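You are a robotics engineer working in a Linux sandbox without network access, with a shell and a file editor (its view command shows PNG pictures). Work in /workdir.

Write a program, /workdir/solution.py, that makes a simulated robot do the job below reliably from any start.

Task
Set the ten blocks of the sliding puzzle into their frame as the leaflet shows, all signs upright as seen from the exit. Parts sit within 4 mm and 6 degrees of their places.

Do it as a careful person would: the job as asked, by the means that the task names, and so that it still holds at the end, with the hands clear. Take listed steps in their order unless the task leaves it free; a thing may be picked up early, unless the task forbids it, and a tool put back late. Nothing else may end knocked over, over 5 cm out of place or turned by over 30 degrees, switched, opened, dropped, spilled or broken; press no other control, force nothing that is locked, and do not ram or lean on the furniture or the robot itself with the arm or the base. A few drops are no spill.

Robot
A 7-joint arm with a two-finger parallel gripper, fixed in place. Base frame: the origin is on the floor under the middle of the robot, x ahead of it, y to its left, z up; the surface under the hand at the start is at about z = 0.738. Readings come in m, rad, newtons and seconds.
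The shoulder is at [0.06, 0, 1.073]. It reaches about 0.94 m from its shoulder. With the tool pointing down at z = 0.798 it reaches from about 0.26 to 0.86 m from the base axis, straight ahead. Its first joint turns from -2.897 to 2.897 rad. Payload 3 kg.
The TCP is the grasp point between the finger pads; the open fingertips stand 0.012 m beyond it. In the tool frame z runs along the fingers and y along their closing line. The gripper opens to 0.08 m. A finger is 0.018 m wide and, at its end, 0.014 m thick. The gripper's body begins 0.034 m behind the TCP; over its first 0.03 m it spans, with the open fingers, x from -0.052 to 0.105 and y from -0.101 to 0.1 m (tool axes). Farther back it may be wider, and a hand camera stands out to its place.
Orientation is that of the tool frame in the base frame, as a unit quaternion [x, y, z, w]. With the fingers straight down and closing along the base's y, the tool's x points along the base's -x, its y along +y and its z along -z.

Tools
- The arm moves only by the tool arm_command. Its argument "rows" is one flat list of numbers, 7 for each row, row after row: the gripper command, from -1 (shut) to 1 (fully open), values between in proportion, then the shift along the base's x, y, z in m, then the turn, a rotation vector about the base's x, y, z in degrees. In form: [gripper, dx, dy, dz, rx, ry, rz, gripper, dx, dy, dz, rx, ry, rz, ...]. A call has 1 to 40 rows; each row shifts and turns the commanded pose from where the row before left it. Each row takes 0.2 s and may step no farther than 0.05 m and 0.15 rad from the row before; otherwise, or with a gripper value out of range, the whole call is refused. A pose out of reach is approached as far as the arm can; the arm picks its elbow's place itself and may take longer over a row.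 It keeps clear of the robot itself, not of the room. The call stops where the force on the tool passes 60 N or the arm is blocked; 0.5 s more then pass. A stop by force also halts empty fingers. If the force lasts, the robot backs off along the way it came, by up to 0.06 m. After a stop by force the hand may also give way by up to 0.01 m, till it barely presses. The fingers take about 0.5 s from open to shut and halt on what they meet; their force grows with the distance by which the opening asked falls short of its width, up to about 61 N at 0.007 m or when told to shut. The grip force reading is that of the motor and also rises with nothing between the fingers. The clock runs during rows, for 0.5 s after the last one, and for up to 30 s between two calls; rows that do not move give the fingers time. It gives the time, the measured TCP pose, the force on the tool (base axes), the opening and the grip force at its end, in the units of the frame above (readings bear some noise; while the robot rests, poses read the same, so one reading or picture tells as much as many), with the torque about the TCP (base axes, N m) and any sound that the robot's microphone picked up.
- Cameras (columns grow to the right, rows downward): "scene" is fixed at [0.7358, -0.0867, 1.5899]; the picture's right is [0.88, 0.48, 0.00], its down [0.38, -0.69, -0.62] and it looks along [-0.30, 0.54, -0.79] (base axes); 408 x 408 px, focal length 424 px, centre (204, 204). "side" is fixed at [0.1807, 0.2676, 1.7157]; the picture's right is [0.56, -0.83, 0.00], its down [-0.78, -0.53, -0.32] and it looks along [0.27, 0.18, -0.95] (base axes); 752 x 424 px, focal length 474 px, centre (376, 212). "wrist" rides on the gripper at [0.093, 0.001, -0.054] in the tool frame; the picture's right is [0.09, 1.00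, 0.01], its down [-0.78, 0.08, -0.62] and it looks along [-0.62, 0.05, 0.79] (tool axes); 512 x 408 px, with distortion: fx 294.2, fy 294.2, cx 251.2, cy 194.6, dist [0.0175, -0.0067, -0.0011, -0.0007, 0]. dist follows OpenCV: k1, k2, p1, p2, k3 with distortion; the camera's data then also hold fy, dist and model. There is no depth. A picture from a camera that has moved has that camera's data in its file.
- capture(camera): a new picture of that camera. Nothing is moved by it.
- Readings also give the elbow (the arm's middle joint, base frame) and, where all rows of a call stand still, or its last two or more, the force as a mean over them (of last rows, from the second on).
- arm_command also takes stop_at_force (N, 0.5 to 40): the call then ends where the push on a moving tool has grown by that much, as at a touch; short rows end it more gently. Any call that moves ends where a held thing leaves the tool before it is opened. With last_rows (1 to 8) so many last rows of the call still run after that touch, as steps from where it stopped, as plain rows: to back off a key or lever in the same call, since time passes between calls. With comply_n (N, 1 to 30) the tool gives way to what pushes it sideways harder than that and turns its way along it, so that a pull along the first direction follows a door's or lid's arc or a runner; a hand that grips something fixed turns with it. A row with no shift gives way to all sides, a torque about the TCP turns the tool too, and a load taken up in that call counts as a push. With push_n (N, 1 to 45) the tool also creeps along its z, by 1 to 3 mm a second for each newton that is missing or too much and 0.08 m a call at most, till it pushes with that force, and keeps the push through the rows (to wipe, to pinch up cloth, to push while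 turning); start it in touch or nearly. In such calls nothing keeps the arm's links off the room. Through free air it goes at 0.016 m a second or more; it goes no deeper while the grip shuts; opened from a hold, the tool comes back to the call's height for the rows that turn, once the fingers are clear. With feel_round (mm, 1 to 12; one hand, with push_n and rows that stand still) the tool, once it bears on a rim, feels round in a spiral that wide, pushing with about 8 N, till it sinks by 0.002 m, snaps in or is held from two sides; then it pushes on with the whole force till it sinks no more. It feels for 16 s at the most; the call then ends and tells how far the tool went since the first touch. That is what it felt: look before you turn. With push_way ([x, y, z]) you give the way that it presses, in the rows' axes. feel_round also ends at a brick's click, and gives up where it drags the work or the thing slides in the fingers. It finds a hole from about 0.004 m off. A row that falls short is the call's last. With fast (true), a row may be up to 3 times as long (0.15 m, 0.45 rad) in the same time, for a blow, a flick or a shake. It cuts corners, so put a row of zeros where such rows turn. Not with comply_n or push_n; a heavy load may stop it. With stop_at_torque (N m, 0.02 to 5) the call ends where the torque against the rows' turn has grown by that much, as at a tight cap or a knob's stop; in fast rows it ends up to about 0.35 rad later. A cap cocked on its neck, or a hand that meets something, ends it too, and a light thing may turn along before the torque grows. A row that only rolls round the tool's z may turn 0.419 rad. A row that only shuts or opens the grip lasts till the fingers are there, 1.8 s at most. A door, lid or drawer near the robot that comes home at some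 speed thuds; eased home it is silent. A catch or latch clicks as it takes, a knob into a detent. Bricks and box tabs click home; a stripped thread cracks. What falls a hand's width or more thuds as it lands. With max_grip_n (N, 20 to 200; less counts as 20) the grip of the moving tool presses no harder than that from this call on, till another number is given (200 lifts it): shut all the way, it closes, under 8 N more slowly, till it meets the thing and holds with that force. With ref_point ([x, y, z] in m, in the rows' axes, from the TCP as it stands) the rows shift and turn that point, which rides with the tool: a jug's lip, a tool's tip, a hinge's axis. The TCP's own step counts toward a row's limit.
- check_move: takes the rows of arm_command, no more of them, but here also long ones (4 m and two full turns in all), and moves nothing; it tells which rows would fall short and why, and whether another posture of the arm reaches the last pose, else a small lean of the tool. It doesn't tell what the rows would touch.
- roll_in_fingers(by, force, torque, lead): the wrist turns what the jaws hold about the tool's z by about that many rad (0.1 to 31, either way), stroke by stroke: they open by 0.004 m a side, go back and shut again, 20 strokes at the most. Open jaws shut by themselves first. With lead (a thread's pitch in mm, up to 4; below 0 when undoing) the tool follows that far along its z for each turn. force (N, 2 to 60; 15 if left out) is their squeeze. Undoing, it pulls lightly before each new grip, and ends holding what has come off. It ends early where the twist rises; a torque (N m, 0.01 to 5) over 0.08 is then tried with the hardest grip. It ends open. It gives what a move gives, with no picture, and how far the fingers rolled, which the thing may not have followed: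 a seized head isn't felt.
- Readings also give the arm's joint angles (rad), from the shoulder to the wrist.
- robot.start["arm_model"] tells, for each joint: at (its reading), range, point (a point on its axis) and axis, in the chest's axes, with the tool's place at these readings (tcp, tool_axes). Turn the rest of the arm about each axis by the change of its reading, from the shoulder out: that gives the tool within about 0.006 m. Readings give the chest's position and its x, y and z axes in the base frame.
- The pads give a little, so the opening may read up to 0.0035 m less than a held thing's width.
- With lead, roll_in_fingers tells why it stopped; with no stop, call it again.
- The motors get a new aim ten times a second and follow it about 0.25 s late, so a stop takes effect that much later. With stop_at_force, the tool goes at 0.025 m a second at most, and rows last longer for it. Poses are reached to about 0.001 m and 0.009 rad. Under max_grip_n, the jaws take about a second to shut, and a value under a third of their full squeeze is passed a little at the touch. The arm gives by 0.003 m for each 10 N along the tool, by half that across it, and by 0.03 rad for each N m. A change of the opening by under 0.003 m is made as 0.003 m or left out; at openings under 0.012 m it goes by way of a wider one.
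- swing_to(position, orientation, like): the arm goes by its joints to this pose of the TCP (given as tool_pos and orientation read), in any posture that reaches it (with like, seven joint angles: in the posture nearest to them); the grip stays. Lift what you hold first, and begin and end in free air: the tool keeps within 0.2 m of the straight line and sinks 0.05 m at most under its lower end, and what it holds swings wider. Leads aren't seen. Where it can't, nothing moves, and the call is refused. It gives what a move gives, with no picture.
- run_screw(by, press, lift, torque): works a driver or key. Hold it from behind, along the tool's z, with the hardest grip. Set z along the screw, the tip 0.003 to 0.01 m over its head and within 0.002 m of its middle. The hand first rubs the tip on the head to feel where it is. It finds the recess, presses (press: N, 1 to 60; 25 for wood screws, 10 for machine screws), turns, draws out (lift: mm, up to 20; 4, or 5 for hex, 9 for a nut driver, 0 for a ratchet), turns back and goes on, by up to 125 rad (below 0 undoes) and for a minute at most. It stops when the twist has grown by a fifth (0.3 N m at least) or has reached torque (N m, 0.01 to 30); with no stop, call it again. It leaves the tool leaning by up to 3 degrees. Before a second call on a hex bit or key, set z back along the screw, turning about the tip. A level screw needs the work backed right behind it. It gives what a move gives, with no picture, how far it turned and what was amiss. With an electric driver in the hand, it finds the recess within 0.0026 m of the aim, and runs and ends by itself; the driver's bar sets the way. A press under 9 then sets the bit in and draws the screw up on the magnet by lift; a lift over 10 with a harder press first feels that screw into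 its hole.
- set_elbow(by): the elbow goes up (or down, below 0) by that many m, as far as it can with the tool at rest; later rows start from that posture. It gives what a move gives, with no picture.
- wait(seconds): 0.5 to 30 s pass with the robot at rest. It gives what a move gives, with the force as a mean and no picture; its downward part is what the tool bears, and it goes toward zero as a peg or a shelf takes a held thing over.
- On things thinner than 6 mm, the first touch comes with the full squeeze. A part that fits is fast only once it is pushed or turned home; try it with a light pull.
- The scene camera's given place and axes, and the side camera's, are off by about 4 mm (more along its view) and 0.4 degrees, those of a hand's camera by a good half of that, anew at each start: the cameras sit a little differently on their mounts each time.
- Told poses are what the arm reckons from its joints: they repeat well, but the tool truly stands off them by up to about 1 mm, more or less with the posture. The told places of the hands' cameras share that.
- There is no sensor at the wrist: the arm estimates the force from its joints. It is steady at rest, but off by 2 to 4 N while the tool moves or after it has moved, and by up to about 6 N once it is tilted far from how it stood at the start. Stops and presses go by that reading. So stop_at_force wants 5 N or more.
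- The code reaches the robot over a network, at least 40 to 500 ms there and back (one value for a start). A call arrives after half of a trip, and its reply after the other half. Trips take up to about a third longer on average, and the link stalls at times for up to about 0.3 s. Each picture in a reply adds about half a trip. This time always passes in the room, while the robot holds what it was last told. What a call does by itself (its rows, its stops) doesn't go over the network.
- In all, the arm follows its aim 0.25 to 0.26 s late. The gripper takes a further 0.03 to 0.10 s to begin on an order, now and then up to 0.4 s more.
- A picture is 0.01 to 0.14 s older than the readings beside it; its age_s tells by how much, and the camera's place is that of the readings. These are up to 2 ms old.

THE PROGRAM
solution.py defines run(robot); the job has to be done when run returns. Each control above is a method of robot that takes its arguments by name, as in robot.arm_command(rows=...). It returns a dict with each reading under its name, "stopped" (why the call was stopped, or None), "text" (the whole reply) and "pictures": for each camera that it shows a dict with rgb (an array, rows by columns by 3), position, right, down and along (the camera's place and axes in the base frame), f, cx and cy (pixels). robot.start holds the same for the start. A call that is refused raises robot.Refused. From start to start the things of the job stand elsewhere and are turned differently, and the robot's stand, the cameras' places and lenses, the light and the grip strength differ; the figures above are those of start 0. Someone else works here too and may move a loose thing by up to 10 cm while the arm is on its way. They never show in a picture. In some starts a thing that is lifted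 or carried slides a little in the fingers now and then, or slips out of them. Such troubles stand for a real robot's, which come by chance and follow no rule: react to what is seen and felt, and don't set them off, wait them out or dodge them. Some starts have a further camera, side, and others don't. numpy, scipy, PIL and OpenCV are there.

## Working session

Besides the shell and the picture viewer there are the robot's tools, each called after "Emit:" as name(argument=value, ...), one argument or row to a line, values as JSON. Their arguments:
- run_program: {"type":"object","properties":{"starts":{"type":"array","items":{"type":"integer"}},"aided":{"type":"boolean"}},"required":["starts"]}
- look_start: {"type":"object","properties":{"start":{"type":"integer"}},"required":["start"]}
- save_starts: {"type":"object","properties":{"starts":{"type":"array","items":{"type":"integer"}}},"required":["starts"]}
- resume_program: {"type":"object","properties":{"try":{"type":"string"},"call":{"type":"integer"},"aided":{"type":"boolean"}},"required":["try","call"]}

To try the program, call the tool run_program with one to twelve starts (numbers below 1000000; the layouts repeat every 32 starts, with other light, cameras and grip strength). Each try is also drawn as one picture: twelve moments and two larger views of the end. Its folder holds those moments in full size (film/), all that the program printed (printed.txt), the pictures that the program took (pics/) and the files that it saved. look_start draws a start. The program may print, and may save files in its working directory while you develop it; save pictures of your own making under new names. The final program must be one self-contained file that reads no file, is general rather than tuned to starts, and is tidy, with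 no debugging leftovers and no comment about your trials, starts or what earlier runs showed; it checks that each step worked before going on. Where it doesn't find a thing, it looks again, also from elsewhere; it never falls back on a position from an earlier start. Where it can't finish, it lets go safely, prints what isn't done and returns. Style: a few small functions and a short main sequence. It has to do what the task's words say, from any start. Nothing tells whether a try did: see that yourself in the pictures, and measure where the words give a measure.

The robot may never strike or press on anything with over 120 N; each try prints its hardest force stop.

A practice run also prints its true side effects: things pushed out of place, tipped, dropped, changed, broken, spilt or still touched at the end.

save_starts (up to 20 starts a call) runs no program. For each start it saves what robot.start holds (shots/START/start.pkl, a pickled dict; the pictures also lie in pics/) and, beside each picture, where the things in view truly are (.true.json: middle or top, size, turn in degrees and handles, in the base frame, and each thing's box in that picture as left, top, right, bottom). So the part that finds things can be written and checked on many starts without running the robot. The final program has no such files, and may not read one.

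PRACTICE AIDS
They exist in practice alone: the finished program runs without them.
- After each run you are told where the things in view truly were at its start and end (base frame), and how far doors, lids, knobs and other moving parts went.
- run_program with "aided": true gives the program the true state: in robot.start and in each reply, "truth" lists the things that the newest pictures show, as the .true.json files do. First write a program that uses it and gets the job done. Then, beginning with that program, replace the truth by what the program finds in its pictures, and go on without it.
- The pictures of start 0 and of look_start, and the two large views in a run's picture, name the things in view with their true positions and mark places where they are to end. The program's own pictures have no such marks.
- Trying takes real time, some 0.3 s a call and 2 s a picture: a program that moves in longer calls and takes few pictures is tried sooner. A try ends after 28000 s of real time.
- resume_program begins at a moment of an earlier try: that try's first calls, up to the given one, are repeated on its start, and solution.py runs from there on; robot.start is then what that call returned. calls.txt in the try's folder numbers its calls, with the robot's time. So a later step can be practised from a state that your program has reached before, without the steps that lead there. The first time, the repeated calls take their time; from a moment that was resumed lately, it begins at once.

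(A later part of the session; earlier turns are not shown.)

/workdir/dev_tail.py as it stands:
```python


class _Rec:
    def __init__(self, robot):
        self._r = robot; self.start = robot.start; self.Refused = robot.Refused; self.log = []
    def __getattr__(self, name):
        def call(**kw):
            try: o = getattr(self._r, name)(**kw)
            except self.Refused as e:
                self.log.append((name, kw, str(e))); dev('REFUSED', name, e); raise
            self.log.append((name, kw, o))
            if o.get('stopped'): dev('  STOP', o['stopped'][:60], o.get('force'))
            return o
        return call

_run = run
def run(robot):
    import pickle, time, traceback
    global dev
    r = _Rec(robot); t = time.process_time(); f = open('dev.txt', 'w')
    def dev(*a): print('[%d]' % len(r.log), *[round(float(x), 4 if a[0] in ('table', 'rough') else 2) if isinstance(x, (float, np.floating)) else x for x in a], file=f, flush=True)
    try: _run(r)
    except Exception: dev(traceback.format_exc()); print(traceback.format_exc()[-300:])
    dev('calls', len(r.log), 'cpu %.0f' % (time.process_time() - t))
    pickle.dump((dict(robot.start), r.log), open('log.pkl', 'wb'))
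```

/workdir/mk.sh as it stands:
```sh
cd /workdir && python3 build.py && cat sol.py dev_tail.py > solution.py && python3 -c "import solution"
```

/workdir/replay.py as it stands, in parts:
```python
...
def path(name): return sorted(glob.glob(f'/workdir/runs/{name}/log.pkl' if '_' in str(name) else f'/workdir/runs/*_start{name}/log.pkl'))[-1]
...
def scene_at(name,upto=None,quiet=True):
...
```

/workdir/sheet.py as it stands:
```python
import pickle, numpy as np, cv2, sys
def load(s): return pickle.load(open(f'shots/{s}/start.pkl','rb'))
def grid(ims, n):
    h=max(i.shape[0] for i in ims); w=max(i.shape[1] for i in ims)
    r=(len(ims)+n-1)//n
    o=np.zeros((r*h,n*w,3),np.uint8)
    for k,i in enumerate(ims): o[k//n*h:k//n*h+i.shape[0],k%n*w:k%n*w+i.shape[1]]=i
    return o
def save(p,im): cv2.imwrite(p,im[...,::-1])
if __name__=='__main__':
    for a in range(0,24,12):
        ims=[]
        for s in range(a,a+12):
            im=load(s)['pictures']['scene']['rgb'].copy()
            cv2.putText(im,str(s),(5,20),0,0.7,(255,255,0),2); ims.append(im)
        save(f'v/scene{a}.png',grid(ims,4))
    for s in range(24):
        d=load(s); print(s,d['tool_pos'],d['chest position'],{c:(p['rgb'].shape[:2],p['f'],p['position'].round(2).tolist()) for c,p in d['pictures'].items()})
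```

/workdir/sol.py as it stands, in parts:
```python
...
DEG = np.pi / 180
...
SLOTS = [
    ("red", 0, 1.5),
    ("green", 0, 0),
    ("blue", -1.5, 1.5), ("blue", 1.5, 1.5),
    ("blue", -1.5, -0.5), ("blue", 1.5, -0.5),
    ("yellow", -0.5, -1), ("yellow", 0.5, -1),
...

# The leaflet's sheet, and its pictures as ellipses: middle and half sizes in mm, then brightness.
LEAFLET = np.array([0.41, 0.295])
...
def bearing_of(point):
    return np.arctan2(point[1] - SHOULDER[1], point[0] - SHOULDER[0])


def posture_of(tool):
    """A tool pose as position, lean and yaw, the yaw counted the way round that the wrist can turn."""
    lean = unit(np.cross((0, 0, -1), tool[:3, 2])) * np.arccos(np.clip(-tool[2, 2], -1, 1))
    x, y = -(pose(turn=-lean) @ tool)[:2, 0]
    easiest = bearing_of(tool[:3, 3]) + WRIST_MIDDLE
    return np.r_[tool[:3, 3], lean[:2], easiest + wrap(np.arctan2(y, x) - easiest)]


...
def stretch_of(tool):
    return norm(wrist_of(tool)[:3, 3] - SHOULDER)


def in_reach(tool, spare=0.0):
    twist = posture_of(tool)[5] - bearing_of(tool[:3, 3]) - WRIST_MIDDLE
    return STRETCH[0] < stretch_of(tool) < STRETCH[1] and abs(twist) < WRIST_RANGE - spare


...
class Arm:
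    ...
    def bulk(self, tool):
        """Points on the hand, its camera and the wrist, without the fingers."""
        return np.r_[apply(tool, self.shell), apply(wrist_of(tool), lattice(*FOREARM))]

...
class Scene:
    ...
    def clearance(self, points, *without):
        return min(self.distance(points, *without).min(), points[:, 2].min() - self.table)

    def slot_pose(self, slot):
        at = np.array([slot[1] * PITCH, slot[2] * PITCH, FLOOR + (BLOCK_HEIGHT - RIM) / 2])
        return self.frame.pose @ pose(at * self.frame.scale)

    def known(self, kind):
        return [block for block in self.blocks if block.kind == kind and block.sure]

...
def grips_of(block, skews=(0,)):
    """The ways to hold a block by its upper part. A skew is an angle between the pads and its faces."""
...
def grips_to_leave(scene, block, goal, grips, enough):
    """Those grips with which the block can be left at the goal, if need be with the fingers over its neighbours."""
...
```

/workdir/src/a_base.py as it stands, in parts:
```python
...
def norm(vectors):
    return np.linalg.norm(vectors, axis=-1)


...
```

Emit:
run_program(
  starts=[2,3,4,5,6,7,9,10,11,12,14,16],
  aided=true,
)

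```text
start 2: the program ran to its end; ended at 376 s after 196 calls; force stops 0; side effects: none; picture: runs/014_start2/film.png
truly, at the start (base frame, m): puzzle frame middle [0.676, -0.174, 0.741], turned -108.0 degrees; big red block middle [0.611, -0.001, 0.742], turned -138.0 degrees; wide green block middle [0.815, -0.086, 0.742], turned -77.0 degrees; long blue block middle [0.534, -0.392, 0.742], turned 120.0 degrees; long blue block middle [0.785, -0.333, 0.742], turned 150.0 degrees; long blue block middle [0.801, 0.024, 0.742], turned 68.0 degrees; long blue block middle [0.83, -0.228, 0.742], turned -19.0 degrees; small yellow block middle [0.651, 0.132, 0.742], turned -174.0 degrees; small yellow block middle [0.508, -0.196, 0.742], turned -85.0 degrees; small yellow block middle [0.487, -0.139, 0.742], turned 71.0 degrees; small yellow block middle [0.552, -0.31, 0.742], turned 7.0 degrees; room door lever middle [0.177, 0.325, 1.012], turned to -0.0 degrees (shut 0.0, open 40.0)
truly, at the end (base frame, m): puzzle frame middle [0.677, -0.175, 0.741], turned -108.0 degrees; big red block middle [0.721, -0.189, 0.752], turned -109.0 degrees; wide green block middle [0.677, -0.174, 0.752], turned -108.0 degrees; long blue block middle [0.735, -0.144, 0.752], turned -108.0 degrees; long blue block middle [0.676, -0.125, 0.752], turned -109.0 degrees; long blue block middle [0.706, -0.234, 0.752], turned -108.0 degrees; long blue block middle [0.647, -0.214, 0.752], turned -108.0 degrees; small yellow block middle [0.651, 0.132, 0.742], turned -174.0 degrees; small yellow block middle [0.508, -0.196, 0.742], turned -85.0 degrees; small yellow block middle [0.487, -0.139, 0.742], turned 71.0 degrees; small yellow block middle [0.647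, -0.154, 0.752], turned -111.0 degrees; leaflet middle [0.974, -0.159, 0.854], turned -93.0 degrees; small tea glass middle [0.851, -0.446, 0.761], turned -70.0 degrees; drip dish middle [0.629, -0.52, 0.742], turned -132.0 degrees; small tea glass middle [0.829, -0.535, 0.761], turned -74.0 degrees
truly, parts that move: room door lever turns from 0 (shut) to 40 (open) degrees: -0 at the start, -0 to -0 on the way, -0 at the end
~^^^^^^^
  File "solution.py", line 1734, in assemble
    work_on(scene, open_slots(scene)[0])
    ~~~~~~~^^^^^^^^^^^^^^^^^^^^^^^^^^^^^
  File "solution.py", line 1687, in work_on
    dev("PUSH", push[0].kind)  #DEV
                ^^^^^^^^^^^^
AttributeError: 'tuple' object has no attribute 'kind'

start 3: the program ran to its end; ended at 426 s after 226 calls; force stops 0; side effects: none; picture: runs/014_start3/film.png
truly, at the start (base frame, m): puzzle frame middle [0.521, 0.539, 0.748], turned -54.0 degrees; big red block middle [0.397, 0.757, 0.749], turned -153.0 degrees; wide green block middle [0.602, 0.34, 0.749], turned 39.0 degrees; long blue block middle [0.335, 0.599, 0.749], turned -29.0 degrees; long blue block middle [0.57, 0.392, 0.749], turned -54.0 degrees; long blue block middle [0.336, 0.481, 0.749], turned -74.0 degrees; long blue block middle [0.409, 0.616, 0.749], turned -144.0 degrees; small yellow block middle [0.29, 0.379, 0.749], turned -10.0 degrees; small yellow block middle [0.677, 0.485, 0.749], turned -131.0 degrees; small yellow block middle [0.265, 0.693, 0.749], turned 155.0 degrees; small yellow block middle [0.698, 0.366, 0.749], turned -58.0 degrees
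truly, at the end (base frame, m): puzzle frame middle [0.521, 0.539, 0.748], turned -54.0 degrees; big red block middle [0.559, 0.568, 0.76], turned -54.0 degrees; wide green block middle [0.521, 0.54, 0.76], turned -54.0 degrees; long blue block middle [0.531, 0.605, 0.76], turned -54.0 degrees; long blue block middle [0.537, 0.492, 0.76], turned -54.0 degrees; long blue block middle [0.587, 0.529, 0.76], turned -54.0 degrees; long blue block middle [0.481, 0.569, 0.76], turned -54.0 degrees; small yellow block middle [0.505, 0.509, 0.76], turned -56.0 degrees; small yellow block middle [0.443, 0.541, 0.76], turned -54.0 degrees; small yellow block middle [0.5, 0.464, 0.76], turned -53.0 degrees; small yellow block middle [0.487, 0.534, 0.76], turned -54.0 degrees; leaflet middle [0.739, 0.736, 0.866], turned -42.0 degrees; small tea glass middle [0.825, 0.473, 0.767], turned -62.0 degrees; small tea glass middle [0.88, 0.372, 0.767], turned -60.0 degrees
Setback: the frame piece is not where it was.
open: []

start 4: the program ran to its end; ended at 304 s after 184 calls; force stops 0; side effects: none; picture: runs/014_start4/film.png
truly, at the start (base frame, m): puzzle frame middle [0.15, 0.649, 0.751], turned -96.0 degrees; big red block middle [-0.049, 0.604, 0.751], turned -36.0 degrees; wide green block middle [0.216, 0.35, 0.751], turned -151.0 degrees; long blue block middle [0.104, 0.346, 0.751], turned 173.0 degrees; long blue block middle [0.235, 0.473, 0.751], turned 57.0 degrees; long blue block middle [-0.019, 0.717, 0.751], turned -109.0 degrees; long blue block middle [0.319, 0.535, 0.751], turned 74.0 degrees; small yellow block middle [0.086, 0.796, 0.751], turned -63.0 degrees; small yellow block middle [0.105, 0.473, 0.751], turned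 -2.0 degrees; small yellow block middle [0.361, 0.687, 0.751], turned -161.0 degrees; small yellow block middle [0.345, 0.761, 0.751], turned 97.0 degrees
truly, at the end (base frame, m): puzzle frame middle [0.151, 0.654, 0.751], turned -93.0 degrees; big red block middle [0.194, 0.652, 0.761], turned -93.0 degrees; wide green block middle [0.152, 0.655, 0.761], turned -92.0 degrees; long blue block middle [0.133, 0.614, 0.761], turned -93.0 degrees; long blue block middle [0.14, 0.697, 0.761], turned -92.0 degrees; long blue block middle [0.196, 0.693, 0.761], turned -93.0 degrees; long blue block middle [0.191, 0.609, 0.761], turned -93.0 degrees; small yellow block middle [0.086, 0.796, 0.751], turned -63.0 degrees; small yellow block middle [0.105, 0.473, 0.751], turned -2.0 degrees; small yellow block middle [0.361, 0.687, 0.751], turned -161.0 degrees; small yellow block middle [0.345, 0.761, 0.751], turned 97.0 degrees; leaflet middle [0.222, 0.922, 0.872], turned -7.0 degrees; small tea glass middle [0.486, 0.769, 0.769], turned -20.0 degrees; drip dish middle [0.509, 0.582, 0.751], turned -14.0 degrees; small tea glass middle [0.561, 0.735, 0.769], turned -7.0 degrees
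Setback: the frame piece is not where it was.
Setback: the blue block slipped out of the fingers.
Setback: the frame is not where it was.
~^^^^^^^
  File "solution.py", line 1734, in assemble
    work_on(scene, open_slots(scene)[0])
    ~~~~~~~^^^^^^^^^^^^^^^^^^^^^^^^^^^^^
  File "solution.py", line 1687, in work_on
    dev("PUSH", push[0].kind)  #DEV
                ^^^^^^^^^^^^
AttributeError: 'tuple' object has no attribute 'kind'

start 5: the program ran to its end; ended at 360 s after 211 calls; force stops 0; side effects: none; picture: runs/014_start5/film.png
truly, at the start (base frame, m): puzzle frame middle [0.45, 0.543, 0.744], turned -45.0 degrees; big red block middle [0.343, 0.782, 0.745], turned 62.0 degrees; wide green block middle [0.405, 0.723, 0.745], turned 21.0 degrees; long blue block middle [0.585, 0.613, 0.745], turned 102.0 degrees; long blue block middle [0.381, 0.29, 0.745], turned -103.0 degrees; long blue block middle [0.612, 0.436, 0.745], turned -28.0 degrees; long blue block middle [0.176, 0.681, 0.745], turned -160.0 degrees; small yellow block middle [0.291, 0.467, 0.745], turned 99.0 degrees; small yellow block middle [0.509, 0.269, 0.745], turned -116.0 degrees; small yellow block middle [0.553, 0.369, 0.745], turned -143.0 degrees; small yellow block middle [0.323, 0.578, 0.745], turned 61.0 degrees
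truly, at the end (base frame, m): puzzle frame middle [0.451, 0.544, 0.744], turned -45.0 degrees; big red block middle [0.48, 0.575, 0.755], turned -45.0 degrees; wide green block middle [0.451, 0.545, 0.755], turned -45.0 degrees; long blue block middle [0.472, 0.505, 0.755], turned -45.0 degrees; long blue block middle [0.512, 0.544, 0.755], turned -45.0 degrees; long blue block middle [0.451, 0.605, 0.755], turned -45.0 degrees; long blue block middle [0.411, 0.566, 0.755], turned -45.0 degrees; small yellow block middle [0.381, 0.536, 0.755], turned -44.0 degrees; small yellow block middle [0.442, 0.475, 0.755], turned -44.0 degrees; small yellow block middle [0.422, 0.536, 0.755], turned -45.0 degrees; small yellow block middle [0.441, 0.515, 0.755], turned -46.0 degrees; leaflet middle [0.662, 0.762, 0.863], turned -44.0 degrees; small tea glass middle [0.799, 0.493, 0.763], turned -70.0 degrees; drip dish middle [0.66, 0.265, 0.746], turned -78.0 degrees; small tea glass middle [0.831, 0.391, 0.763], turned -71.0 degrees
Setback: the fingers missed the yellow block.
open: []

start 6: the program ran to its end; ended at 407 s after 232 calls; force stops 0; side effects: none; picture: runs/014_start6/film.png
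truly, at the start (base frame, m): puzzle frame middle [0.666, 0.068, 0.752], turned 83.0 degrees; big red block middle [0.635, -0.088, 0.753], turned -25.0 degrees; wide green block middle [0.59, 0.176, 0.753], turned 2.0 degrees; long blue block middle [0.773, 0.225, 0.753], turned -118.0 degrees; long blue block middle [0.486, -0.038, 0.753], turned 178.0 degrees; long blue block middle [0.779, -0.026, 0.753], turned 175.0 degrees; long blue block middle [0.791, -0.134, 0.753], turned -12.0 degrees; small yellow block middle [0.7, 0.3, 0.753], turned -22.0 degrees; small yellow block middle [0.818, 0.105, 0.753], turned 76.0 degrees; small yellow block middle [0.479, 0.139, 0.753], turned -64.0 degrees; small yellow block middle [0.709, -0.112, 0.753], turned 109.0 degrees; small tea glass middle [0.757, -0.207, 0.774], turned -52.0 degrees; drip dish middle [0.63, -0.353, 0.754], turned -50.0 degrees
truly, at the end (base frame, m): puzzle frame middle [0.665, 0.068, 0.752], turned 83.0 degrees; big red block middle [0.624, 0.072, 0.762], turned 83.0 degrees; wide green block middle [0.664, 0.067, 0.762], turned 83.0 degrees; long blue block middle [0.672, 0.026, 0.762], turned 83.0 degrees; long blue block middle [0.63, 0.113, 0.762], turned 83.0 degrees; long blue block middle [0.62, 0.032, 0.762], turned 83.0 degrees; long blue block middle [0.683, 0.107, 0.762], turned 83.0 degrees; small yellow block middle [0.712, 0.021, 0.762], turned 83.0 degrees; small yellow block middle [0.723, 0.102, 0.762], turned 83.0 degrees; small yellow block middle [0.692, 0.079, 0.762], turned 84.0 degrees; small yellow block middle [0.69, 0.052, 0.762], turned 84.0 degrees; leaflet middle [0.951, 0.073, 0.87], turned -85.0 degrees; small tea glass middle [0.757, -0.207, 0.774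], turned -52.0 degrees; small tea glass middle [0.832, -0.295, 0.774], turned -85.0 degrees
Setback: the green piece is not where it was.
Setback: the frame piece is not where it was.
Setback: the yellow block slipped out of the fingers.
open: []

start 7: the program ran to its end; ended at 391 s after 239 calls; force stops 0; side effects: none; picture: runs/014_start7/film.png
truly, at the start (base frame, m): puzzle frame middle [0.634, 0.089, 0.741], turned -40.0 degrees; big red block middle [0.672, 0.27, 0.742], turned -49.0 degrees; wide green block middle [0.817, 0.245, 0.742], turned -164.0 degrees; long blue block middle [0.587, 0.311, 0.742], turned -141.0 degrees; long blue block middle [0.783, 0.056, 0.742], turned 152.0 degrees; long blue block middle [0.782, 0.434, 0.742], turned -140.0 degrees; long blue block middle [0.769, 0.328, 0.742], turned 41.0 degrees; small yellow block middle [0.806, 0.167, 0.742], turned -12.0 degrees; small yellow block middle [0.565, 0.215, 0.742], turned -33.0 degrees; small yellow block middle [0.479, 0.286, 0.742], turned -13.0 degrees; small yellow block middle [0.427, -0.078, 0.742], turned -169.0 degrees
truly, at the end (base frame, m): puzzle frame middle [0.634, 0.09, 0.741], turned -40.0 degrees; big red block middle [0.662, 0.125, 0.753], turned -40.0 degrees; wide green block middle [0.634, 0.091, 0.753], turned -40.0 degrees; long blue block middle [0.629, 0.154, 0.753], turned -40.0 degrees; long blue block middle [0.698, 0.096, 0.753], turned -40.0 degrees; long blue block middle [0.66, 0.05, 0.753], turned -40.0 degrees; long blue block middle [0.59, 0.109, 0.753], turned -40.0 degrees; small yellow block middle [0.631, 0.015, 0.753], turned -40.0 degrees; small yellow block middle [0.626, 0.058, 0.753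], turned -41.0 degrees; small yellow block middle [0.604, 0.078, 0.753], turned -41.0 degrees; small yellow block middle [0.561, 0.073, 0.753], turned -40.0 degrees; leaflet middle [0.974, 0.165, 0.866], turned -84.0 degrees; small tea glass middle [0.863, -0.123, 0.76], turned -97.0 degrees; drip dish middle [0.69, -0.2, 0.742], turned -59.0 degrees; small tea glass middle [0.846, -0.196, 0.76], turned -89.0 degrees; small tea glass middle [0.826, -0.271, 0.76], turned -86.0 degrees
Setback: the frame piece is not where it was.
open: []

start 9: the program ran to its end; ended at 479 s after 283 calls; force stops 0; side effects: none; picture: runs/014_start9/film.png
truly, at the start (base frame, m): puzzle frame middle [0.449, 0.496, 0.747], turned -33.0 degrees; big red block middle [0.561, 0.601, 0.748], turned -125.0 degrees; wide green block middle [0.631, 0.563, 0.748], turned 133.0 degrees; long blue block middle [0.587, 0.467, 0.748], turned -130.0 degrees; long blue block middle [0.578, 0.338, 0.748], turned 46.0 degrees; long blue block middle [0.708, 0.399, 0.748], turned 112.0 degrees; long blue block middle [0.268, 0.441, 0.748], turned 20.0 degrees; small yellow block middle [0.325, 0.262, 0.748], turned 111.0 degrees; small yellow block middle [0.195, 0.367, 0.748], turned -77.0 degrees; small yellow block middle [0.458, 0.348, 0.748], turned -61.0 degrees; small yellow block middle [0.323, 0.395, 0.748], turned -32.0 degrees; room door lever middle [-0.237, 0.356, 1.019], turned to -0.0 degrees (shut 0.0, open 40.0)
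truly, at the end (base frame, m): puzzle frame middle [0.449, 0.496, 0.747], turned -33.0 degrees; big red block middle [0.473, 0.533, 0.758], turned -33.0 degrees; wide green block middle [0.448, 0.498, 0.758], turned -33.0 degrees; long blue block middle [0.437, 0.556, 0.758], turned -33.0 degrees; long blue block middle [0.405, 0.509, 0.758], turned -33.0 degrees; long blue block middle [0.478, 0.462, 0.758], turned -33.0 degrees; long blue block middle [0.51, 0.509, 0.758], turned -33.0 degrees; small yellow block middle [0.455, 0.426, 0.758], turned -33.0 degrees; small yellow block middle [0.446, 0.466, 0.758], turned -32.0 degrees; small yellow block middle [0.382, 0.473, 0.758], turned -33.0 degrees; small yellow block middle [0.422, 0.48, 0.758], turned -31.0 degrees; leaflet middle [0.658, 0.718, 0.863], turned -38.0 degrees; small tea glass middle [0.817, 0.472, 0.767], turned 4.0 degrees; small tea glass middle [0.834, 0.385, 0.767], turned -38.0 degrees; drip dish middle [0.707, 0.222, 0.748], turned -43.0 degrees
truly, parts that move: room door lever turns from 0 (shut) to 40 (open) degrees: -0 at the start, -0 to -0 on the way, -0 at the end
open: []

start 10: the program ran to its end; ended at 523 s after 320 calls; force stops 0; side effects: none; picture: runs/014_start10/film.png
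truly, at the start (base frame, m): puzzle frame middle [0.482, 0.507, 0.759], turned -48.0 degrees; big red block middle [0.575, 0.407, 0.76], turned -47.0 degrees; wide green block middle [0.385, 0.68, 0.76], turned -137.0 degrees; long blue block middle [0.327, 0.299, 0.76], turned -73.0 degrees; long blue block middle [0.565, 0.614, 0.76], turned 74.0 degrees; long blue block middle [0.406, 0.371, 0.76], turned 62.0 degrees; long blue block middle [0.709, 0.427, 0.76], turned 140.0 degrees; small yellow block middle [0.387, 0.616, 0.76], turned -135.0 degrees; small yellow block middle [0.471, 0.318, 0.76], turned 168.0 degrees; small yellow block middle [0.319, 0.487, 0.76], turned -113.0 degrees; small yellow block middle [0.638, 0.479, 0.76], turned -87.0 degrees
truly, at the end (base frame, m): puzzle frame middle [0.482, 0.507, 0.759], turned -48.0 degrees; big red block middle [0.516, 0.54, 0.77], turned -48.0 degrees; wide green block middle [0.482, 0.508, 0.77], turned -48.0 degrees; long blue block middle [0.548, 0.504, 0.77], turned -48.0 degrees; long blue block middle [0.503, 0.462, 0.77], turned -48.0 degrees; long blue block middle [0.484, 0.573, 0.77], turned -48.0 degrees; long blue block middle [0.439, 0.532, 0.77], turned -48.0 degrees; small yellow block middle [0.406, 0.499, 0.77], turned -48.0 degrees; small yellow block middle [0.469, 0.431, 0.77], turned -48.0 degrees; small yellow block middle [0.471, 0.475, 0.77], turned -48.0 degrees; small yellow block middle [0.449, 0.499, 0.77], turned -48.0 degrees; leaflet middle [0.65, 0.73, 0.872], turned -46.0 degrees; small tea glass middle [0.819, 0.472, 0.775], turned -29.0 degrees; small tea glass middle [0.844, 0.388, 0.775], turned -36.0 degrees; drip dish middle [0.721, 0.23, 0.76], turned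 3.0 degrees; small tea glass middle [0.885, 0.319, 0.775], turned -36.0 degrees
Setback: the frame piece is not where it was.
Setback: the frame piece is not where it was.
Setback: the blue block slipped out of the fingers.
Setback: the frame piece is not where it was.
Setback: the yellow block slipped out of the fingers.
Setback: the frame piece is not where it was.
open: []

start 11: the program ran to its end; ended at 407 s after 219 calls; force stops 0; side effects: none; picture: runs/014_start11/film.png
truly, at the start (base frame, m): puzzle frame middle [0.493, 0.483, 0.741], turned -29.0 degrees; big red block middle [0.625, 0.567, 0.742], turned -56.0 degrees; wide green block middle [0.409, 0.598, 0.742], turned -113.0 degrees; long blue block middle [0.3, 0.359, 0.742], turned 123.0 degrees; long blue block middle [0.355, 0.544, 0.742], turned -11.0 degrees; long blue block middle [0.543, 0.628, 0.742], turned 90.0 degrees; long blue block middle [0.434, 0.687, 0.742], turned 43.0 degrees; small yellow block middle [0.648, 0.345, 0.742], turned 65.0 degrees; small yellow block middle [0.287, 0.544, 0.742], turned -117.0 degrees; small yellow block middle [0.679, 0.441, 0.742], turned 47.0 degrees; small yellow block middle [0.613, 0.234, 0.742], turned 22.0 degrees
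truly, at the end (base frame, m): puzzle frame middle [0.493, 0.483, 0.741], turned -28.0 degrees; big red block middle [0.512, 0.519, 0.752], turned -28.0 degrees; wide green block middle [0.492, 0.484, 0.752], turned -28.0 degrees; long blue block middle [0.549, 0.499, 0.752], turned -28.0 degrees; long blue block middle [0.477, 0.538, 0.752], turned -28.0 degrees; long blue block middle [0.523, 0.453, 0.752], turned -28.0 degrees; long blue block middle [0.451, 0.491, 0.752], turned -28.0 degrees; small yellow block middle [0.493, 0.453, 0.752], turned -28.0 degrees; small yellow block middle [0.469, 0.466, 0.752], turned -28.0 degrees; small yellow block middle [0.432, 0.455, 0.752], turned -29.0 degrees; small yellow block middle [0.504, 0.417, 0.752], turned -29.0 degrees; leaflet middle [0.729, 0.665, 0.858], turned -40.0 degrees; small tea glass middle [0.788, 0.427, 0.761], turned -7.0 degrees; small tea glass middle [0.817, 0.345, 0.761], turned -19.0 degrees; drip dish middle [0.792, 0.198, 0.743], turned 13.0 degrees; small tea glass middle [0.899, 0.309, 0.761], turned -23.0 degrees
open: []

start 12: the program ran to its end; ended at 370 s after 219 calls; force stops 0; side effects: none; picture: runs/014_start12/film.png
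truly, at the start (base frame, m): puzzle frame middle [0.487, 0.39, 0.739], turned 134.0 degrees; big red block middle [0.736, 0.306, 0.74], turned 68.0 degrees; wide green block middle [0.402, 0.655, 0.74], turned 100.0 degrees; long blue block middle [0.599, 0.441, 0.74], turned -139.0 degrees; long blue block middle [0.601, 0.179, 0.74], turned 85.0 degrees; long blue block middle [0.544, 0.557, 0.74], turned -1.0 degrees; long blue block middle [0.274, 0.458, 0.74], turned -148.0 degrees; small yellow block middle [0.654, 0.471, 0.74], turned 171.0 degrees; small yellow block middle [0.623, 0.583, 0.74], turned -150.0 degrees; small yellow block middle [0.629, 0.251, 0.74], turned -106.0 degrees; small yellow block middle [0.639, 0.372, 0.74], turned 52.0 degrees; room door lever middle [-0.129, 0.381, 1.012], turned to -0.0 degrees (shut 0.0, open 40.0)
truly, at the end (base frame, m): puzzle frame middle [0.487, 0.39, 0.739], turned 134.0 degrees; big red block middle [0.457, 0.36, 0.75], turned 134.0 degrees; wide green block middle [0.487, 0.389, 0.75], turned 134.0 degrees; long blue block middle [0.486, 0.331, 0.75], turned 134.0 degrees; long blue block middle [0.525, 0.369, 0.75], turned 134.0 degrees; long blue block middle [0.428, 0.391, 0.75], turned 134.0 degrees; long blue block middle [0.467, 0.429, 0.75], turned 134.0 degrees; small yellow block middle [0.516, 0.399, 0.75], turned 133.0 degrees; small yellow block middle [0.497, 0.458, 0.75], turned 134.0 degrees; small yellow block middle [0.496, 0.419, 0.75], turned 135.0 degrees; small yellow block middle [0.555, 0.399, 0.75], turned 135.0 degrees; small tea glass middle [0.829, 0.338, 0.761], turned -90.0 degrees; leaflet middle [0.823, 0.631, 0.858], turned -44.0 degrees; small tea glass middle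 [0.915, 0.344, 0.761], turned -36.0 degrees; drip dish middle [0.852, 0.155, 0.74], turned -57.0 degrees
truly, parts that move: room door lever turns from 0 (shut) to 40 (open) degrees: -0 at the start, -0 to -0 on the way, -0 at the end
open: []

start 14: the program ran to its end; ended at 496 s after 286 calls; force stops 0; side effects: none; picture: runs/014_start14/film.png
truly, at the start (base frame, m): puzzle frame middle [0.552, 0.544, 0.753], turned -126.0 degrees; big red block middle [0.663, 0.411, 0.754], turned 32.0 degrees; wide green block middle [0.269, 0.633, 0.754], turned -73.0 degrees; long blue block middle [0.715, 0.522, 0.754], turned 82.0 degrees; long blue block middle [0.399, 0.556, 0.754], turned 112.0 degrees; long blue block middle [0.497, 0.344, 0.754], turned -177.0 degrees; long blue block middle [0.506, 0.441, 0.754], turned -40.0 degrees; small yellow block middle [0.567, 0.388, 0.754], turned -59.0 degrees; small yellow block middle [0.33, 0.465, 0.754], turned 103.0 degrees; small yellow block middle [0.544, 0.267, 0.754], turned -143.0 degrees; small yellow block middle [0.326, 0.717, 0.754], turned -3.0 degrees; room door lever middle [-0.203, 0.395, 1.026], turned to -0.0 degrees (shut 0.0, open 40.0); room door middle [-0.39, 0.175, 1.004], turned to 0.0 degrees (shut 0.0, open 100.0)
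truly, at the end (base frame, m): puzzle frame middle [0.552, 0.544, 0.753], turned -126.0 degrees; big red block middle [0.585, 0.521, 0.764], turned -126.0 degrees; wide green block middle [0.552, 0.544, 0.764], turned -126.0 degrees; long blue block middle [0.518, 0.518, 0.764], turned -126.0 degrees; long blue block middle [0.609, 0.553, 0.764], turned -126.0 degrees; long blue block middle [0.561, 0.487, 0.764], turned -126.0 degrees; long blue block middle [0.566, 0.584, 0.764], turned -126.0 degrees; small yellow block middle [0.533, 0.607, 0.764], turned -126.0 degrees; small yellow block middle [0.522, 0.547, 0.764], turned -126.0 degrees; small yellow block middle [0.539, 0.57, 0.764], turned -127.0 degrees; small yellow block middle [0.484, 0.542, 0.764], turned -126.0 degrees; leaflet middle [0.689, 0.727, 0.877], turned -40.0 degrees; small tea glass middle [0.759, 0.448, 0.772], turned 17.0 degrees; small tea glass middle [0.862, 0.429, 0.772], turned -25.0 degrees; drip dish middle [0.75, 0.23, 0.755], turned -49.0 degrees; small tea glass middle [0.888, 0.305, 0.772], turned -12.0 degrees
truly, parts that move: room door lever turns from 0 (shut) to 40 (open) degrees: -0 at the start, -0 to -0 on the way, -0 at the end; room door turns from 0 (shut) to 100 (open) degrees: 0 at the start, 0 to 0 on the way, 0 at the end
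Setback: the blue block slipped out of the fingers.
open: []

start 16: the program ran to its end; ended at 138 s after 108 calls; force stops 0; side effects: none; picture: runs/014_start16/film.png
truly, at the start (base frame, m): puzzle frame middle [0.693, 0.498, 0.753], turned -42.0 degrees; big red block middle [0.319, 0.575, 0.754], turned -76.0 degrees; wide green block middle [0.538, 0.253, 0.754], turned -179.0 degrees; long blue block middle [0.577, 0.542, 0.754], turned 168.0 degrees; long blue block middle [0.403, 0.615, 0.754], turned 87.0 degrees; long blue block middle [0.363, 0.431, 0.754], turned -1.0 degrees; long blue block middle [0.459, 0.537, 0.754], turned 124.0 degrees; small yellow block middle [0.388, 0.569, 0.754], turned -90.0 degrees; small yellow block middle [0.407, 0.776, 0.754], turned -125.0 degrees; small yellow block middle [0.538, 0.401, 0.754], turned -6.0 degrees; small yellow block middle [0.582, 0.613, 0.754], turned 143.0 degrees; room door middle [-0.344, 0.179, 1.003], turned to 0.0 degrees (shut 0.0, open 100.0)
truly, at the end (base frame, m): puzzle frame middle [0.693, 0.498, 0.753], turned -42.0 degrees; big red block middle [0.319, 0.575, 0.754], turned -76.0 degrees; wide green block middle [0.538, 0.253, 0.754], turned -179.0 degrees; long blue block middle [0.577, 0.542, 0.754], turned 168.0 degrees; long blue block middle [0.403, 0.615, 0.754], turned 87.0 degrees; long blue block middle [0.363, 0.431, 0.754], turned -1.0 degrees; long blue block middle [0.459, 0.537, 0.754], turned 124.0 degrees; small yellow block middle [0.461, 0.446, 0.754], turned -90.0 degrees; small yellow block middle [0.407, 0.776, 0.754], turned -125.0 degrees; small yellow block middle [0.538, 0.401, 0.754], turned -6.0 degrees; small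 yellow block middle [0.582, 0.613, 0.754], turned 143.0 degrees; small tea glass middle [0.788, 0.423, 0.774], turned -30.0 degrees; leaflet middle [0.72, 0.759, 0.876], turned -39.0 degrees; small tea glass middle [0.87, 0.401, 0.774], turned -18.0 degrees; drip dish middle [0.777, 0.248, 0.754], turned -85.0 degrees; small tea glass middle [0.928, 0.343, 0.774], turned -5.0 degrees
truly, parts that move: room door turns from 0 (shut) to 100 (open) degrees: 0 at the start, 0 to 0 on the way, 0 at the end
Setback: the hand can't bring a red block to its place.
Setback: the hand can't bring a red block to its place.
Setback: the hand can't bring a red block to its place.
Setback: the hand can't bring a red block to its place.
Setback: the hand can't bring a red block to its place.
Setback: the hand can't bring a red block to its place.
Setback: the hand can't bring a red block to its place.
Setback: the hand can't bring a red block to its place.
Setback: the hand can't bring a red block to its place.
Setback: the hand can't bring a red block to its place.
Setback: the hand can't bring a red block to its place.
Setback: the hand can't bring a red block to its place.
Setback: the hand can't bring a red block to its place.
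 ~~~~~~~^^^^^^^^^^^^^^^^^^^^^^^^^^^^^
  File "solution.py", line 1689, in work_on
    move = plan_move(scene, slot)
  File "solution.py", line 1299, in plan_move
    raise Mishap(f"the hand can't bring a {slot[0]} block to its place")
<run_path>.Mishap: the hand can't bring a red block to its place
```

```bash
cd /workdir && sed -i 's/dev("PUSH", push\[0\].kind)/dev("PUSH", push[0])/' src/h_main.py && sh mk.sh && python3 chk.py 014 | grep -v "can't bring a red"; grep -h -B2 "MISHAP the frame" runs/014*/dev.txt | grep "  frame"
```

```text
014_start2 FAIL 63.0mm 3deg calls 196 cpu 52 t 375 aside 2
         dev("PUSH", push[0].kind)  #DEV
     AttributeError: 'tuple' object has no attribute 'kind'
014_start3 OK 2.0mm 2deg calls 226 cpu 62 t 426 aside 1
     [64] MISHAP the frame piece is not where it was
     [193] search ['yellow']
014_start4 FAIL 159.1mm 91deg calls 184 cpu 51 t 304 aside 0
     [48] search ['green', 'blue']
     [51] search ['green', 'blue']
     [54] search ['green', 'blue']
     [57] search ['green', 'blue']
     [60] search ['green', 'blue']
     [60] examine green [0.221 0.362 0.752]
     [111] MISHAP the frame piece is not where it was
     [156]   STOP  9: the held thing left the tool; the commande [1.0, -1.0, -1.2]
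     [156] MISHAP the blue block slipped out of the fingers
     [164] search ['blue']
     [179] MISHAP the frame is not where it was
         dev("PUSH", push[0].kind)  #DEV
     AttributeError: 'tuple' object has no attribute 'kind'
014_start5 OK 2.3mm 1deg calls 211 cpu 56 t 360 aside 0
     [170] MISHAP the fingers missed the yellow block
     [175] examine yellow [0.395 0.494 0.755]
014_start6 OK 1.6mm 1deg calls 232 cpu 63 t 406 aside 0
     [63] MISHAP the green piece is not where it was
     [146] MISHAP the frame piece is not where it was
     [159]   STOP  4: the held thing left the tool; the commande [2.1, 0.5, 0.9]
     [159] MISHAP the yellow block slipped out of the fingers
     [166] search ['yellow']
     [181] examine blue [0.638 0.031 0.763]
014_start7 OK 1.7mm 1deg calls 239 cpu 56 t 391 aside 2
     [110] MISHAP the frame piece is not where it was
014_start9 OK 2.2mm 2deg calls 283 cpu 87 t 478 aside 0
     [48] search ['yellow']
     [51] search ['yellow']
     [54] search ['yellow']
     [54] examine yellow [0.842 0.197 0.748]
     [66] examine yellow [0.893 0.198 0.748]
     [78] examine yellow [0.842 0.169 0.748]
     [90] examine yellow [0.899 0.169 0.748]
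     [105] search ['yellow']
     [105] examine yellow [0.871 0.163 0.748]
     [120] search ['yellow']
     [120] examine yellow [0.321 0.267 0.748]
     [186] examine green [0.463 0.49  0.758]
014_start10 OK 2.2mm 0deg calls 320 cpu 78 t 523 aside 2
     [48] search ['blue']
     [51] search ['blue']
     [54] search ['blue']
     [54] examine blue [0.795 0.198 0.76 ]
     [60] search ['blue']
     [92] MISHAP the frame piece is not where it was
     [108]   STOP  21: force  [0.7, -2.2, 0.7]
     [115] MISHAP the frame piece is not where it was
     [156]   STOP  4: the held thing left the tool; the commande [1.2, -3.5, -2.1]
     [156] MISHAP the blue block slipped out of the fingers
     [162] examine blue [0.694 0.446 0.76 ]
     [213] MISHAP the frame piece is not where it was
     [272]   STOP  6: the held thing left the tool; the commande [0.1, -1.3, -1.7]
     [272] MISHAP the yellow block slipped out of the fingers
     [280] search ['yellow']
     [283] MISHAP the frame piece is not where it was
014_start11 OK 1.7mm 1deg calls 219 cpu 62 t 406 aside 1
     [201] search ['yellow']
014_start12 OK 1.4mm 1deg calls 219 cpu 59 t 370 aside 1
     [90] examine yellow [0.646 0.391 0.741]
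     [168] examine blue [0.544 0.395 0.751]
014_start14 OK 2.1mm 1deg calls 286 cpu 75 t 495 aside 2
     [129]   STOP  5: the held thing left the tool; the commande [0.8, 0.4, 0.4]
     [129] MISHAP the blue block slipped out of the fingers
     [133] examine blue [0.622 0.463 0.755]
     [145] examine yellow [0.492 0.581 0.764]
     [157] examine yellow [0.707 0.59  0.755]
     [163] search ['blue', 'yellow']
     [166] search ['blue']
     [169] search ['blue']
     [172] search ['blue']
     [172] examine blue [0.639 0.491 0.755]
     [234] search ['red']
     [252] search ['blue']
014_start16 FAIL 405.4mm 175deg calls 108 cpu 52 t 138 aside 1
[92]   frame [0.3 0.3] -0.36 0.19 53
[115]   frame [-0.   1.1] 0.15 0.52 56
[213]   frame [-0.8 -0. ] 0.0 0.33 82
[283]   frame [ 1.  -0.1] -0.13 0.33 54
[64]   frame [-0.2  0.1] -0.0 0.27 51
[111]   frame [-0.4 -0.3] 0.14 0.42 31
[179]   frame [-0.6  0. ] -0.26 0.28 138
[146]   frame [-0.3  0. ] -0.15 0.23 34
[110]   frame [-0.6 -0. ] 0.29 0.29 42
```

```bash
cd /workdir && python3 - <<'E'
import cv2,glob
from sheet import *
fs=sorted(glob.glob('runs/014_start16/pics/*wrist.png'))
print([f[-13:-10] for f in fs])
ims=[cv2.imread('runs/014_start16/pics/000_scene.png')[...,::-1]]+[cv2.imread(fs[i])[...,::-1] for i in (1,8,10)]
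save('v/a.png',grid(ims,2))
E
head -8 runs/014_start16/dev.txt | cut -c1-200
```

```text
['000', '005', '008', '012', '016', '019', '023', '026', '030', '034', '037', '041', '044', '047', '059', '063', '067', '073', '078', '083', '087', '092', '096', '101', '105', '110', '114', '119', '123', '128']
[22] rough 0.7472 0.9814 0.8993
[40] sightings [11, 3, 3, 5, 8, 4, 4, 2, 5, 6, 3]
[44]   STOP stopped in row 21: the force on the tool changed by as much  [0.2, -0.4, 0.1]
[45] sightings [11, 3, 3, 5, 8, 4, 4, 2, 5, 7, 4]
[45] table 0.7447 0.9876 10 glasses 4 walls 1
[45] ('red', 0, 1.5) ASIDE yellow cost 4.7 tilt 0 depth 14 [0.388 0.569 0.755]
[48]   confirm [0. 0. 0.] 0.94 1.0 True
[51]   in hand [ 0.6  0.1 -0.3] 1.0 0.89 1.0 w -0.45
```

View /workdir/v/a.png

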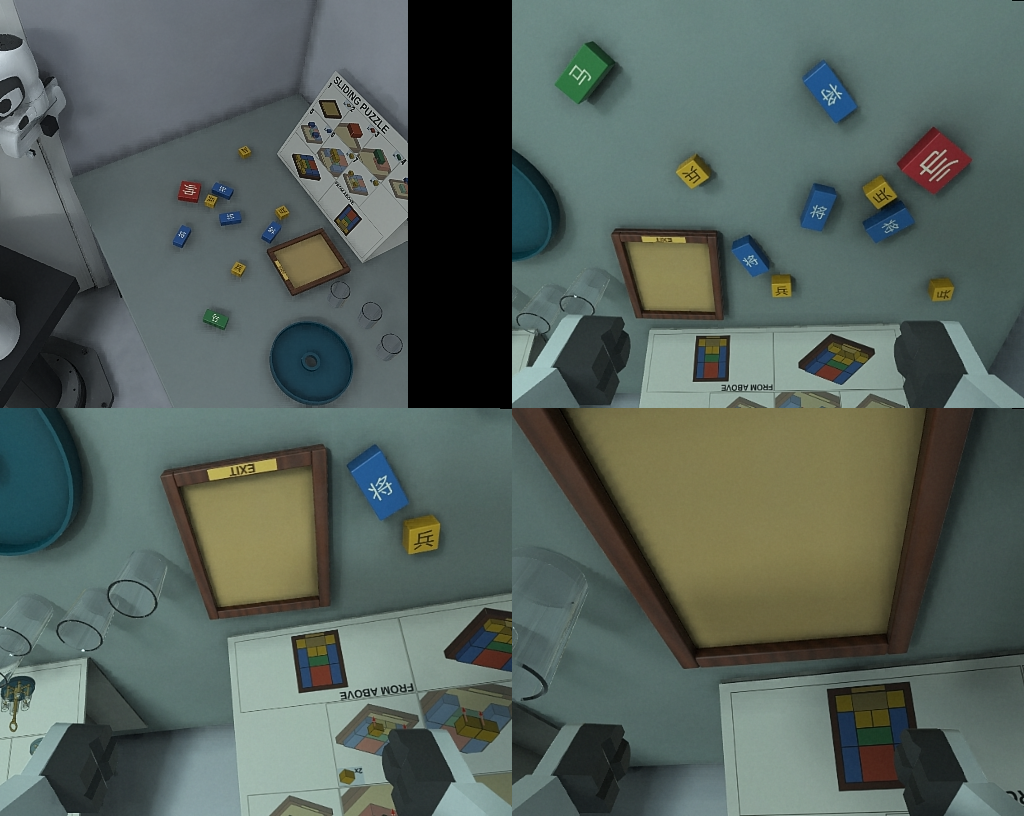

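```bash
cd /workdir && cat > cache.py <<'E'
"""scenes after the survey, cached."""
import pickle,os,sys
from replay import *
import sol
def surveyed(name):
    f=f'/workdir/v/scene_{name}.pkl'
    if not os.path.exists(f):
        n=[int(l[1:l.index(']')]) for l in open(path(name).replace('log.pkl','dev.txt')) if '] table' in l][0]
        s,r=scene_at(name,n); s.arm.robot=None; s.arm.reading={k:v for k,v in s.arm.reading.items() if k!='pictures'}; pickle.dump(s,open(f,'wb'))
    s=pickle.load(open(f,'rb')); sol.dev=lambda *a:None
    return s
E
cat > t_16.py <<'E'
from cache import *
from sol import *
s=surveyed('014_start16')
print(s.glasses,s.table)
for slot in SLOTS:
    b=s.known(slot[0])[0]; goal=s.slot_pose(slot); G=sorted(grips_of(b),key=lambda g:g.cost)
    ok=grips_to_leave(s,b,goal,G,1000)
    def d(g):
        t=goal@g.pose; return 'c%.1f yaw%.0f tilt%.0f d%.0f st%.3f room%.0f'%(g.cost,(posture_of(t)[5]-bearing_of(t[:3,3]))/DEG,-np.degrees(np.arcsin(t[2,0])),g.depth*1e3,stretch_of(t),s.clearance(s.arm.bulk(t),b)*1e3)
    print(slot,len(ok),[d(g) for g in ok[:2]])
    if not ok:
        R=[g for g in G if in_reach(goal@g.pose)]
        R.sort(key=lambda g:-s.clearance(s.arm.bulk(goal@g.pose),b)); print('   ',len(R),[d(g) for g in R[:3]])
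E
python3 t_16.py
```

```text
[(np.float64(0.790919085169194), np.float64(0.42228667951482146), 0.029, np.float64(0.808170031115384)), (np.float64(0.8734190851691939), np.float64(0.39978667951482144), 0.029, np.float64(0.808170031115384)), (np.float64(0.9334190851691939), np.float64(0.3410366795148214), 0.029, np.float64(0.808170031115384)), (np.float64(0.7209190851691939), np.float64(0.26478667951482143), 0.029, np.float64(0.808170031115384))] 0.7446788229206649
('red', 0, 1.5) 0 []
    45 ['c2.6 yaw189 tilt-16 d6 st0.699 room-0', 'c3.5 yaw9 tilt16 d6 st0.699 room-0', 'c3.7 yaw189 tilt-32 d6 st0.664 room-1']
('green', 0, 0) 10 ['c4.0 yaw189 tilt-16 d6 st0.672 room7', 'c4.2 yaw189 tilt-24 d6 st0.653 room8']
('blue', -1.5, 1.5) 32 ['c2.0 yaw186 tilt-24 d9 st0.689 room31', 'c2.1 yaw186 tilt-24 d9 st0.674 room31']
('blue', 1.5, 1.5) 0 []
    45 ['c2.6 yaw192 tilt-16 d6 st0.707 room-0', 'c3.5 yaw12 tilt16 d6 st0.707 room-0', 'c1.6 yaw192 tilt-16 d9 st0.707 room-3']
('blue', -1.5, -0.5) 93 ['c0.8 yaw186 tilt-8 d9 st0.676 room35', 'c1.1 yaw186 tilt-16 d9 st0.652 room37']
('blue', 1.5, -0.5) 52 ['c2.0 yaw102 tilt-16 d14 st0.708 room30', 'c2.4 yaw102 tilt-24 d14 st0.706 room34']
('yellow', -0.5, -1) 72 ['c0.9 yaw99 tilt-8 d14 st0.689 room30', 'c0.9 yaw189 tilt-16 d14 st0.643 room16']
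('yellow', 0.5, -1) 56 ['c1.1 yaw101 tilt-16 d14 st0.690 room31', 'c1.2 yaw-79 tilt0 d14 st0.698 room29']
('yellow', -1.5, -2) 61 ['c0.8 yaw-83 tilt0 d9 st0.660 room46', 'c0.8 yaw7 tilt0 d9 st0.660 room46']
('yellow', 1.5, -2) 57 ['c0.8 yaw-77 tilt0 d9 st0.675 room23', 'c0.8 yaw103 tilt0 d9 st0.675 room25']
```

```bash
cd /workdir && cat > tr.py <<'E'
"""tr.py RUN from to: changes of the truth between captures."""
import sys,pickle,numpy as np
from replay import path
st,log=pickle.load(open(path(sys.argv[1]),'rb'))
a,b=(int(sys.argv[2]),int(sys.argv[3])) if len(sys.argv)>3 else (0,999)
seen=set()
for i,(n,k,o) in enumerate([(0,0,st)]+log):
    if isinstance(o,dict) and o.get('truth') and (n=='capture' or i==0):
        new=[(t['name'].split()[1],*[round(x*1000) for x in t['centre']],t.get('yaw'),t.get('tilt')) for t in o['truth'] if 'block' in t['name'] or 'frame' in t['name']]
        new=[t for t in new if t not in seen]; seen|=set(new)
        if new and a<=i<=b: print(i,*[' '.join(map(str,t))+';' for t in new])
E
python3 tr.py 014_start4 100 190; sed -n '/^\[144\]/,$p' runs/014_start4/dev.txt | cut -c1-170 | head -32; python3 tr.py 014_start5 160 180;  sed -n '/^\[16[4-9]\]/p' runs/014_start5/dev.txt | cut -c1-170
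```

```text
103 blue 195 687 796 -96.0 0;
108 red 191 643 761 -96.0 0; green 149 648 761 -97.0 0; blue 196 687 761 -96.0 0;
122 blue 320 535 752 74.0 0;
126 blue 187 603 792 -96.0 0;
131 red 191 646 761 -96.0 0; green 149 650 761 -96.0 0; blue 187 602 761 -96.0 0;
137 blue 235 473 752 56.0 0;
141 blue 140 692 796 -96.0 0;
146 green 149 648 761 -96.0 0; blue 141 693 761 -97.0 0;
153 blue 104 346 752 172.0 0;
161 blue 97 393 751 130.0 0;
174 green 149 650 761 -95.0 0; blue 129 609 780 -96.0 22;
179 frame 151 654 751 -93.0 0; red 194 652 761 -93.0 0; green 152 655 761 -92.0 0; blue 133 614 761 -93.0 0; blue 140 697 761 -92.0 0; blue 196 693 761 -93.0 0; blue 191 609 761 -93.0 0;
160 yellow 441 513 791 -45.0 0;
165 yellow 441 514 755 -45.0 0;
175 yellow 269 534 745 99.0 0;
[165]   frame [-0.1  0.3] 0.13 1.0 73
[165]   placed [[-2.0, 0.8], [-1.7, 0.8], [-0.8, 0.6], [-0.1, 1.1], [-1.1, -0.4], [-0.6, 1.6], [-1.2, 1.2], [-0.4, 0.8]] []
[165] ('yellow', -1.5, -2) direct cost 0.8 tilt 0 depth 9 [0.291 0.467 0.745]
[168]   confirm [0. 0. 0.] 0.94 1.0 True
```

```bash
cd /workdir && awk -F'[][]' '$2>=146' runs/014_start4/dev.txt | cut -c1-170 | head -22; grep -h "slid" runs/014*/dev.txt | python3 -c "
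import sys,re,numpy as np
for l in sys.stdin:
    n=[float(x) for x in re.findall(r'-?\d+\.\d*',l)]
    if np.linalg.norm(n[:3])>0.7 or np.linalg.norm(n[3:6])>1.2 or n[7]<0.8: print(l.strip())
"; python3 show.py 014_start4 153 170 174 179 >/dev/null
```

```text
[146]   frame [-0.2  0.6] -0.12 0.98 145
[146]   placed [[-1.7, -0.5], [1.0, -0.6], [-0.4, 0.3], [0.2, 0.2], [-0.4, 0.6]] []
[146] ('blue', 1.5, -0.5) direct cost 1.3 tilt 0 depth 9 [0.104 0.346 0.752]
[150]   confirm [-0.  0.  0.] 0.98 1.0 True
[153]   in hand [0.4 0.1 0.3] 1.0 0.9 1.0 w -0.77
[156]   STOP stopped in row 9: the held thing left the tool; the commande [1.0, -1.0, -1.2]
[156] MISHAP the blue block slipped out of the fingers
[164] search ['blue']
[164] ('blue', 1.5, -0.5) direct cost 1.3 tilt 0 depth 9 [0.097 0.394 0.752]
[167]   confirm [-0. -0.  0.] 0.94 1.0 True
[170]   in hand [0.5 0.1 0. ] 1.0 0.85 1.0 w -0.77
[174]   slid [ 3.3 -0.4 -8.1] [-3.6 -0.9 -6. ] 0.21 0.72
[174]   frame [0.3 0.3] 0.01 0.97 109
[174]   way [[3.0, -3.0, 22.3], [0.7, 0.5, 0.3]]
[179]   frame [-0.6  0. ] -0.26 0.28 138
[179] MISHAP the frame is not where it was
[184] Traceback (most recent call last):
[184] calls 184 cpu 51
[84]   slid [-0.1  0.8 -6.2] [ 0.2  0.2 -0.1] 0.93 1.0
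[205]   slid [-0.1  0.1 -4.5] [-2.1  0.8 -0. ] 0.88 0.96
[101]   slid [-0.1 -0.  -2.1] [-0.1  0.4 -0.3] 0.88 1.0
[211]   slid [ 0.1 -0.8 -2.8] [ 0.6 -0.1  0. ] 0.83 0.96
[55]   slid [ 0.1 -0.  -3.7] [ 1.   0.1 -0.1] 0.88 1.0
[95]   slid [-0.2 -0.  -1.5] [-1.6 -1.  -0. ] 0.89 1.0
[155]   slid [-0.2  0.1 -2. ] [-0.1 -0.2  0.3] 0.46 1.0
[170]   slid [-0.3  0.2 -2.4] [-1.4 -0.7  1.6] 0.42 0.98
[88]   slid [ 0.1 -0.1 -2.5] [-0.1  0.3 -0.6] 0.94 1.0
[126]   slid [ 0.5  0.  -3.4] [0.7 0.1 0.1] 0.93 1.0
[174]   slid [ 3.3 -0.4 -8.1] [-3.6 -0.9 -6. ] 0.21 0.72
[130]   slid [ 0.3 -0.9 -0.6] [-0.5  0.6 -0.3] 0.0 1.0
[93]   slid [-0.5 -0.  -3.6] [ 0.3 -0.2 -0.2] 0.96 1.0
[70]   slid [ 0.1  0.1 -4.2] [-0.9  1.6  0. ] 0.92 1.0
[125]   slid [ 0.3 -0.1  0.2] [0.  1.  0.6] 0.92 0.76
[134]   slid [ 0.4  0.  -1.6] [-2.  -3.2  0.1] 0.96 0.99
```

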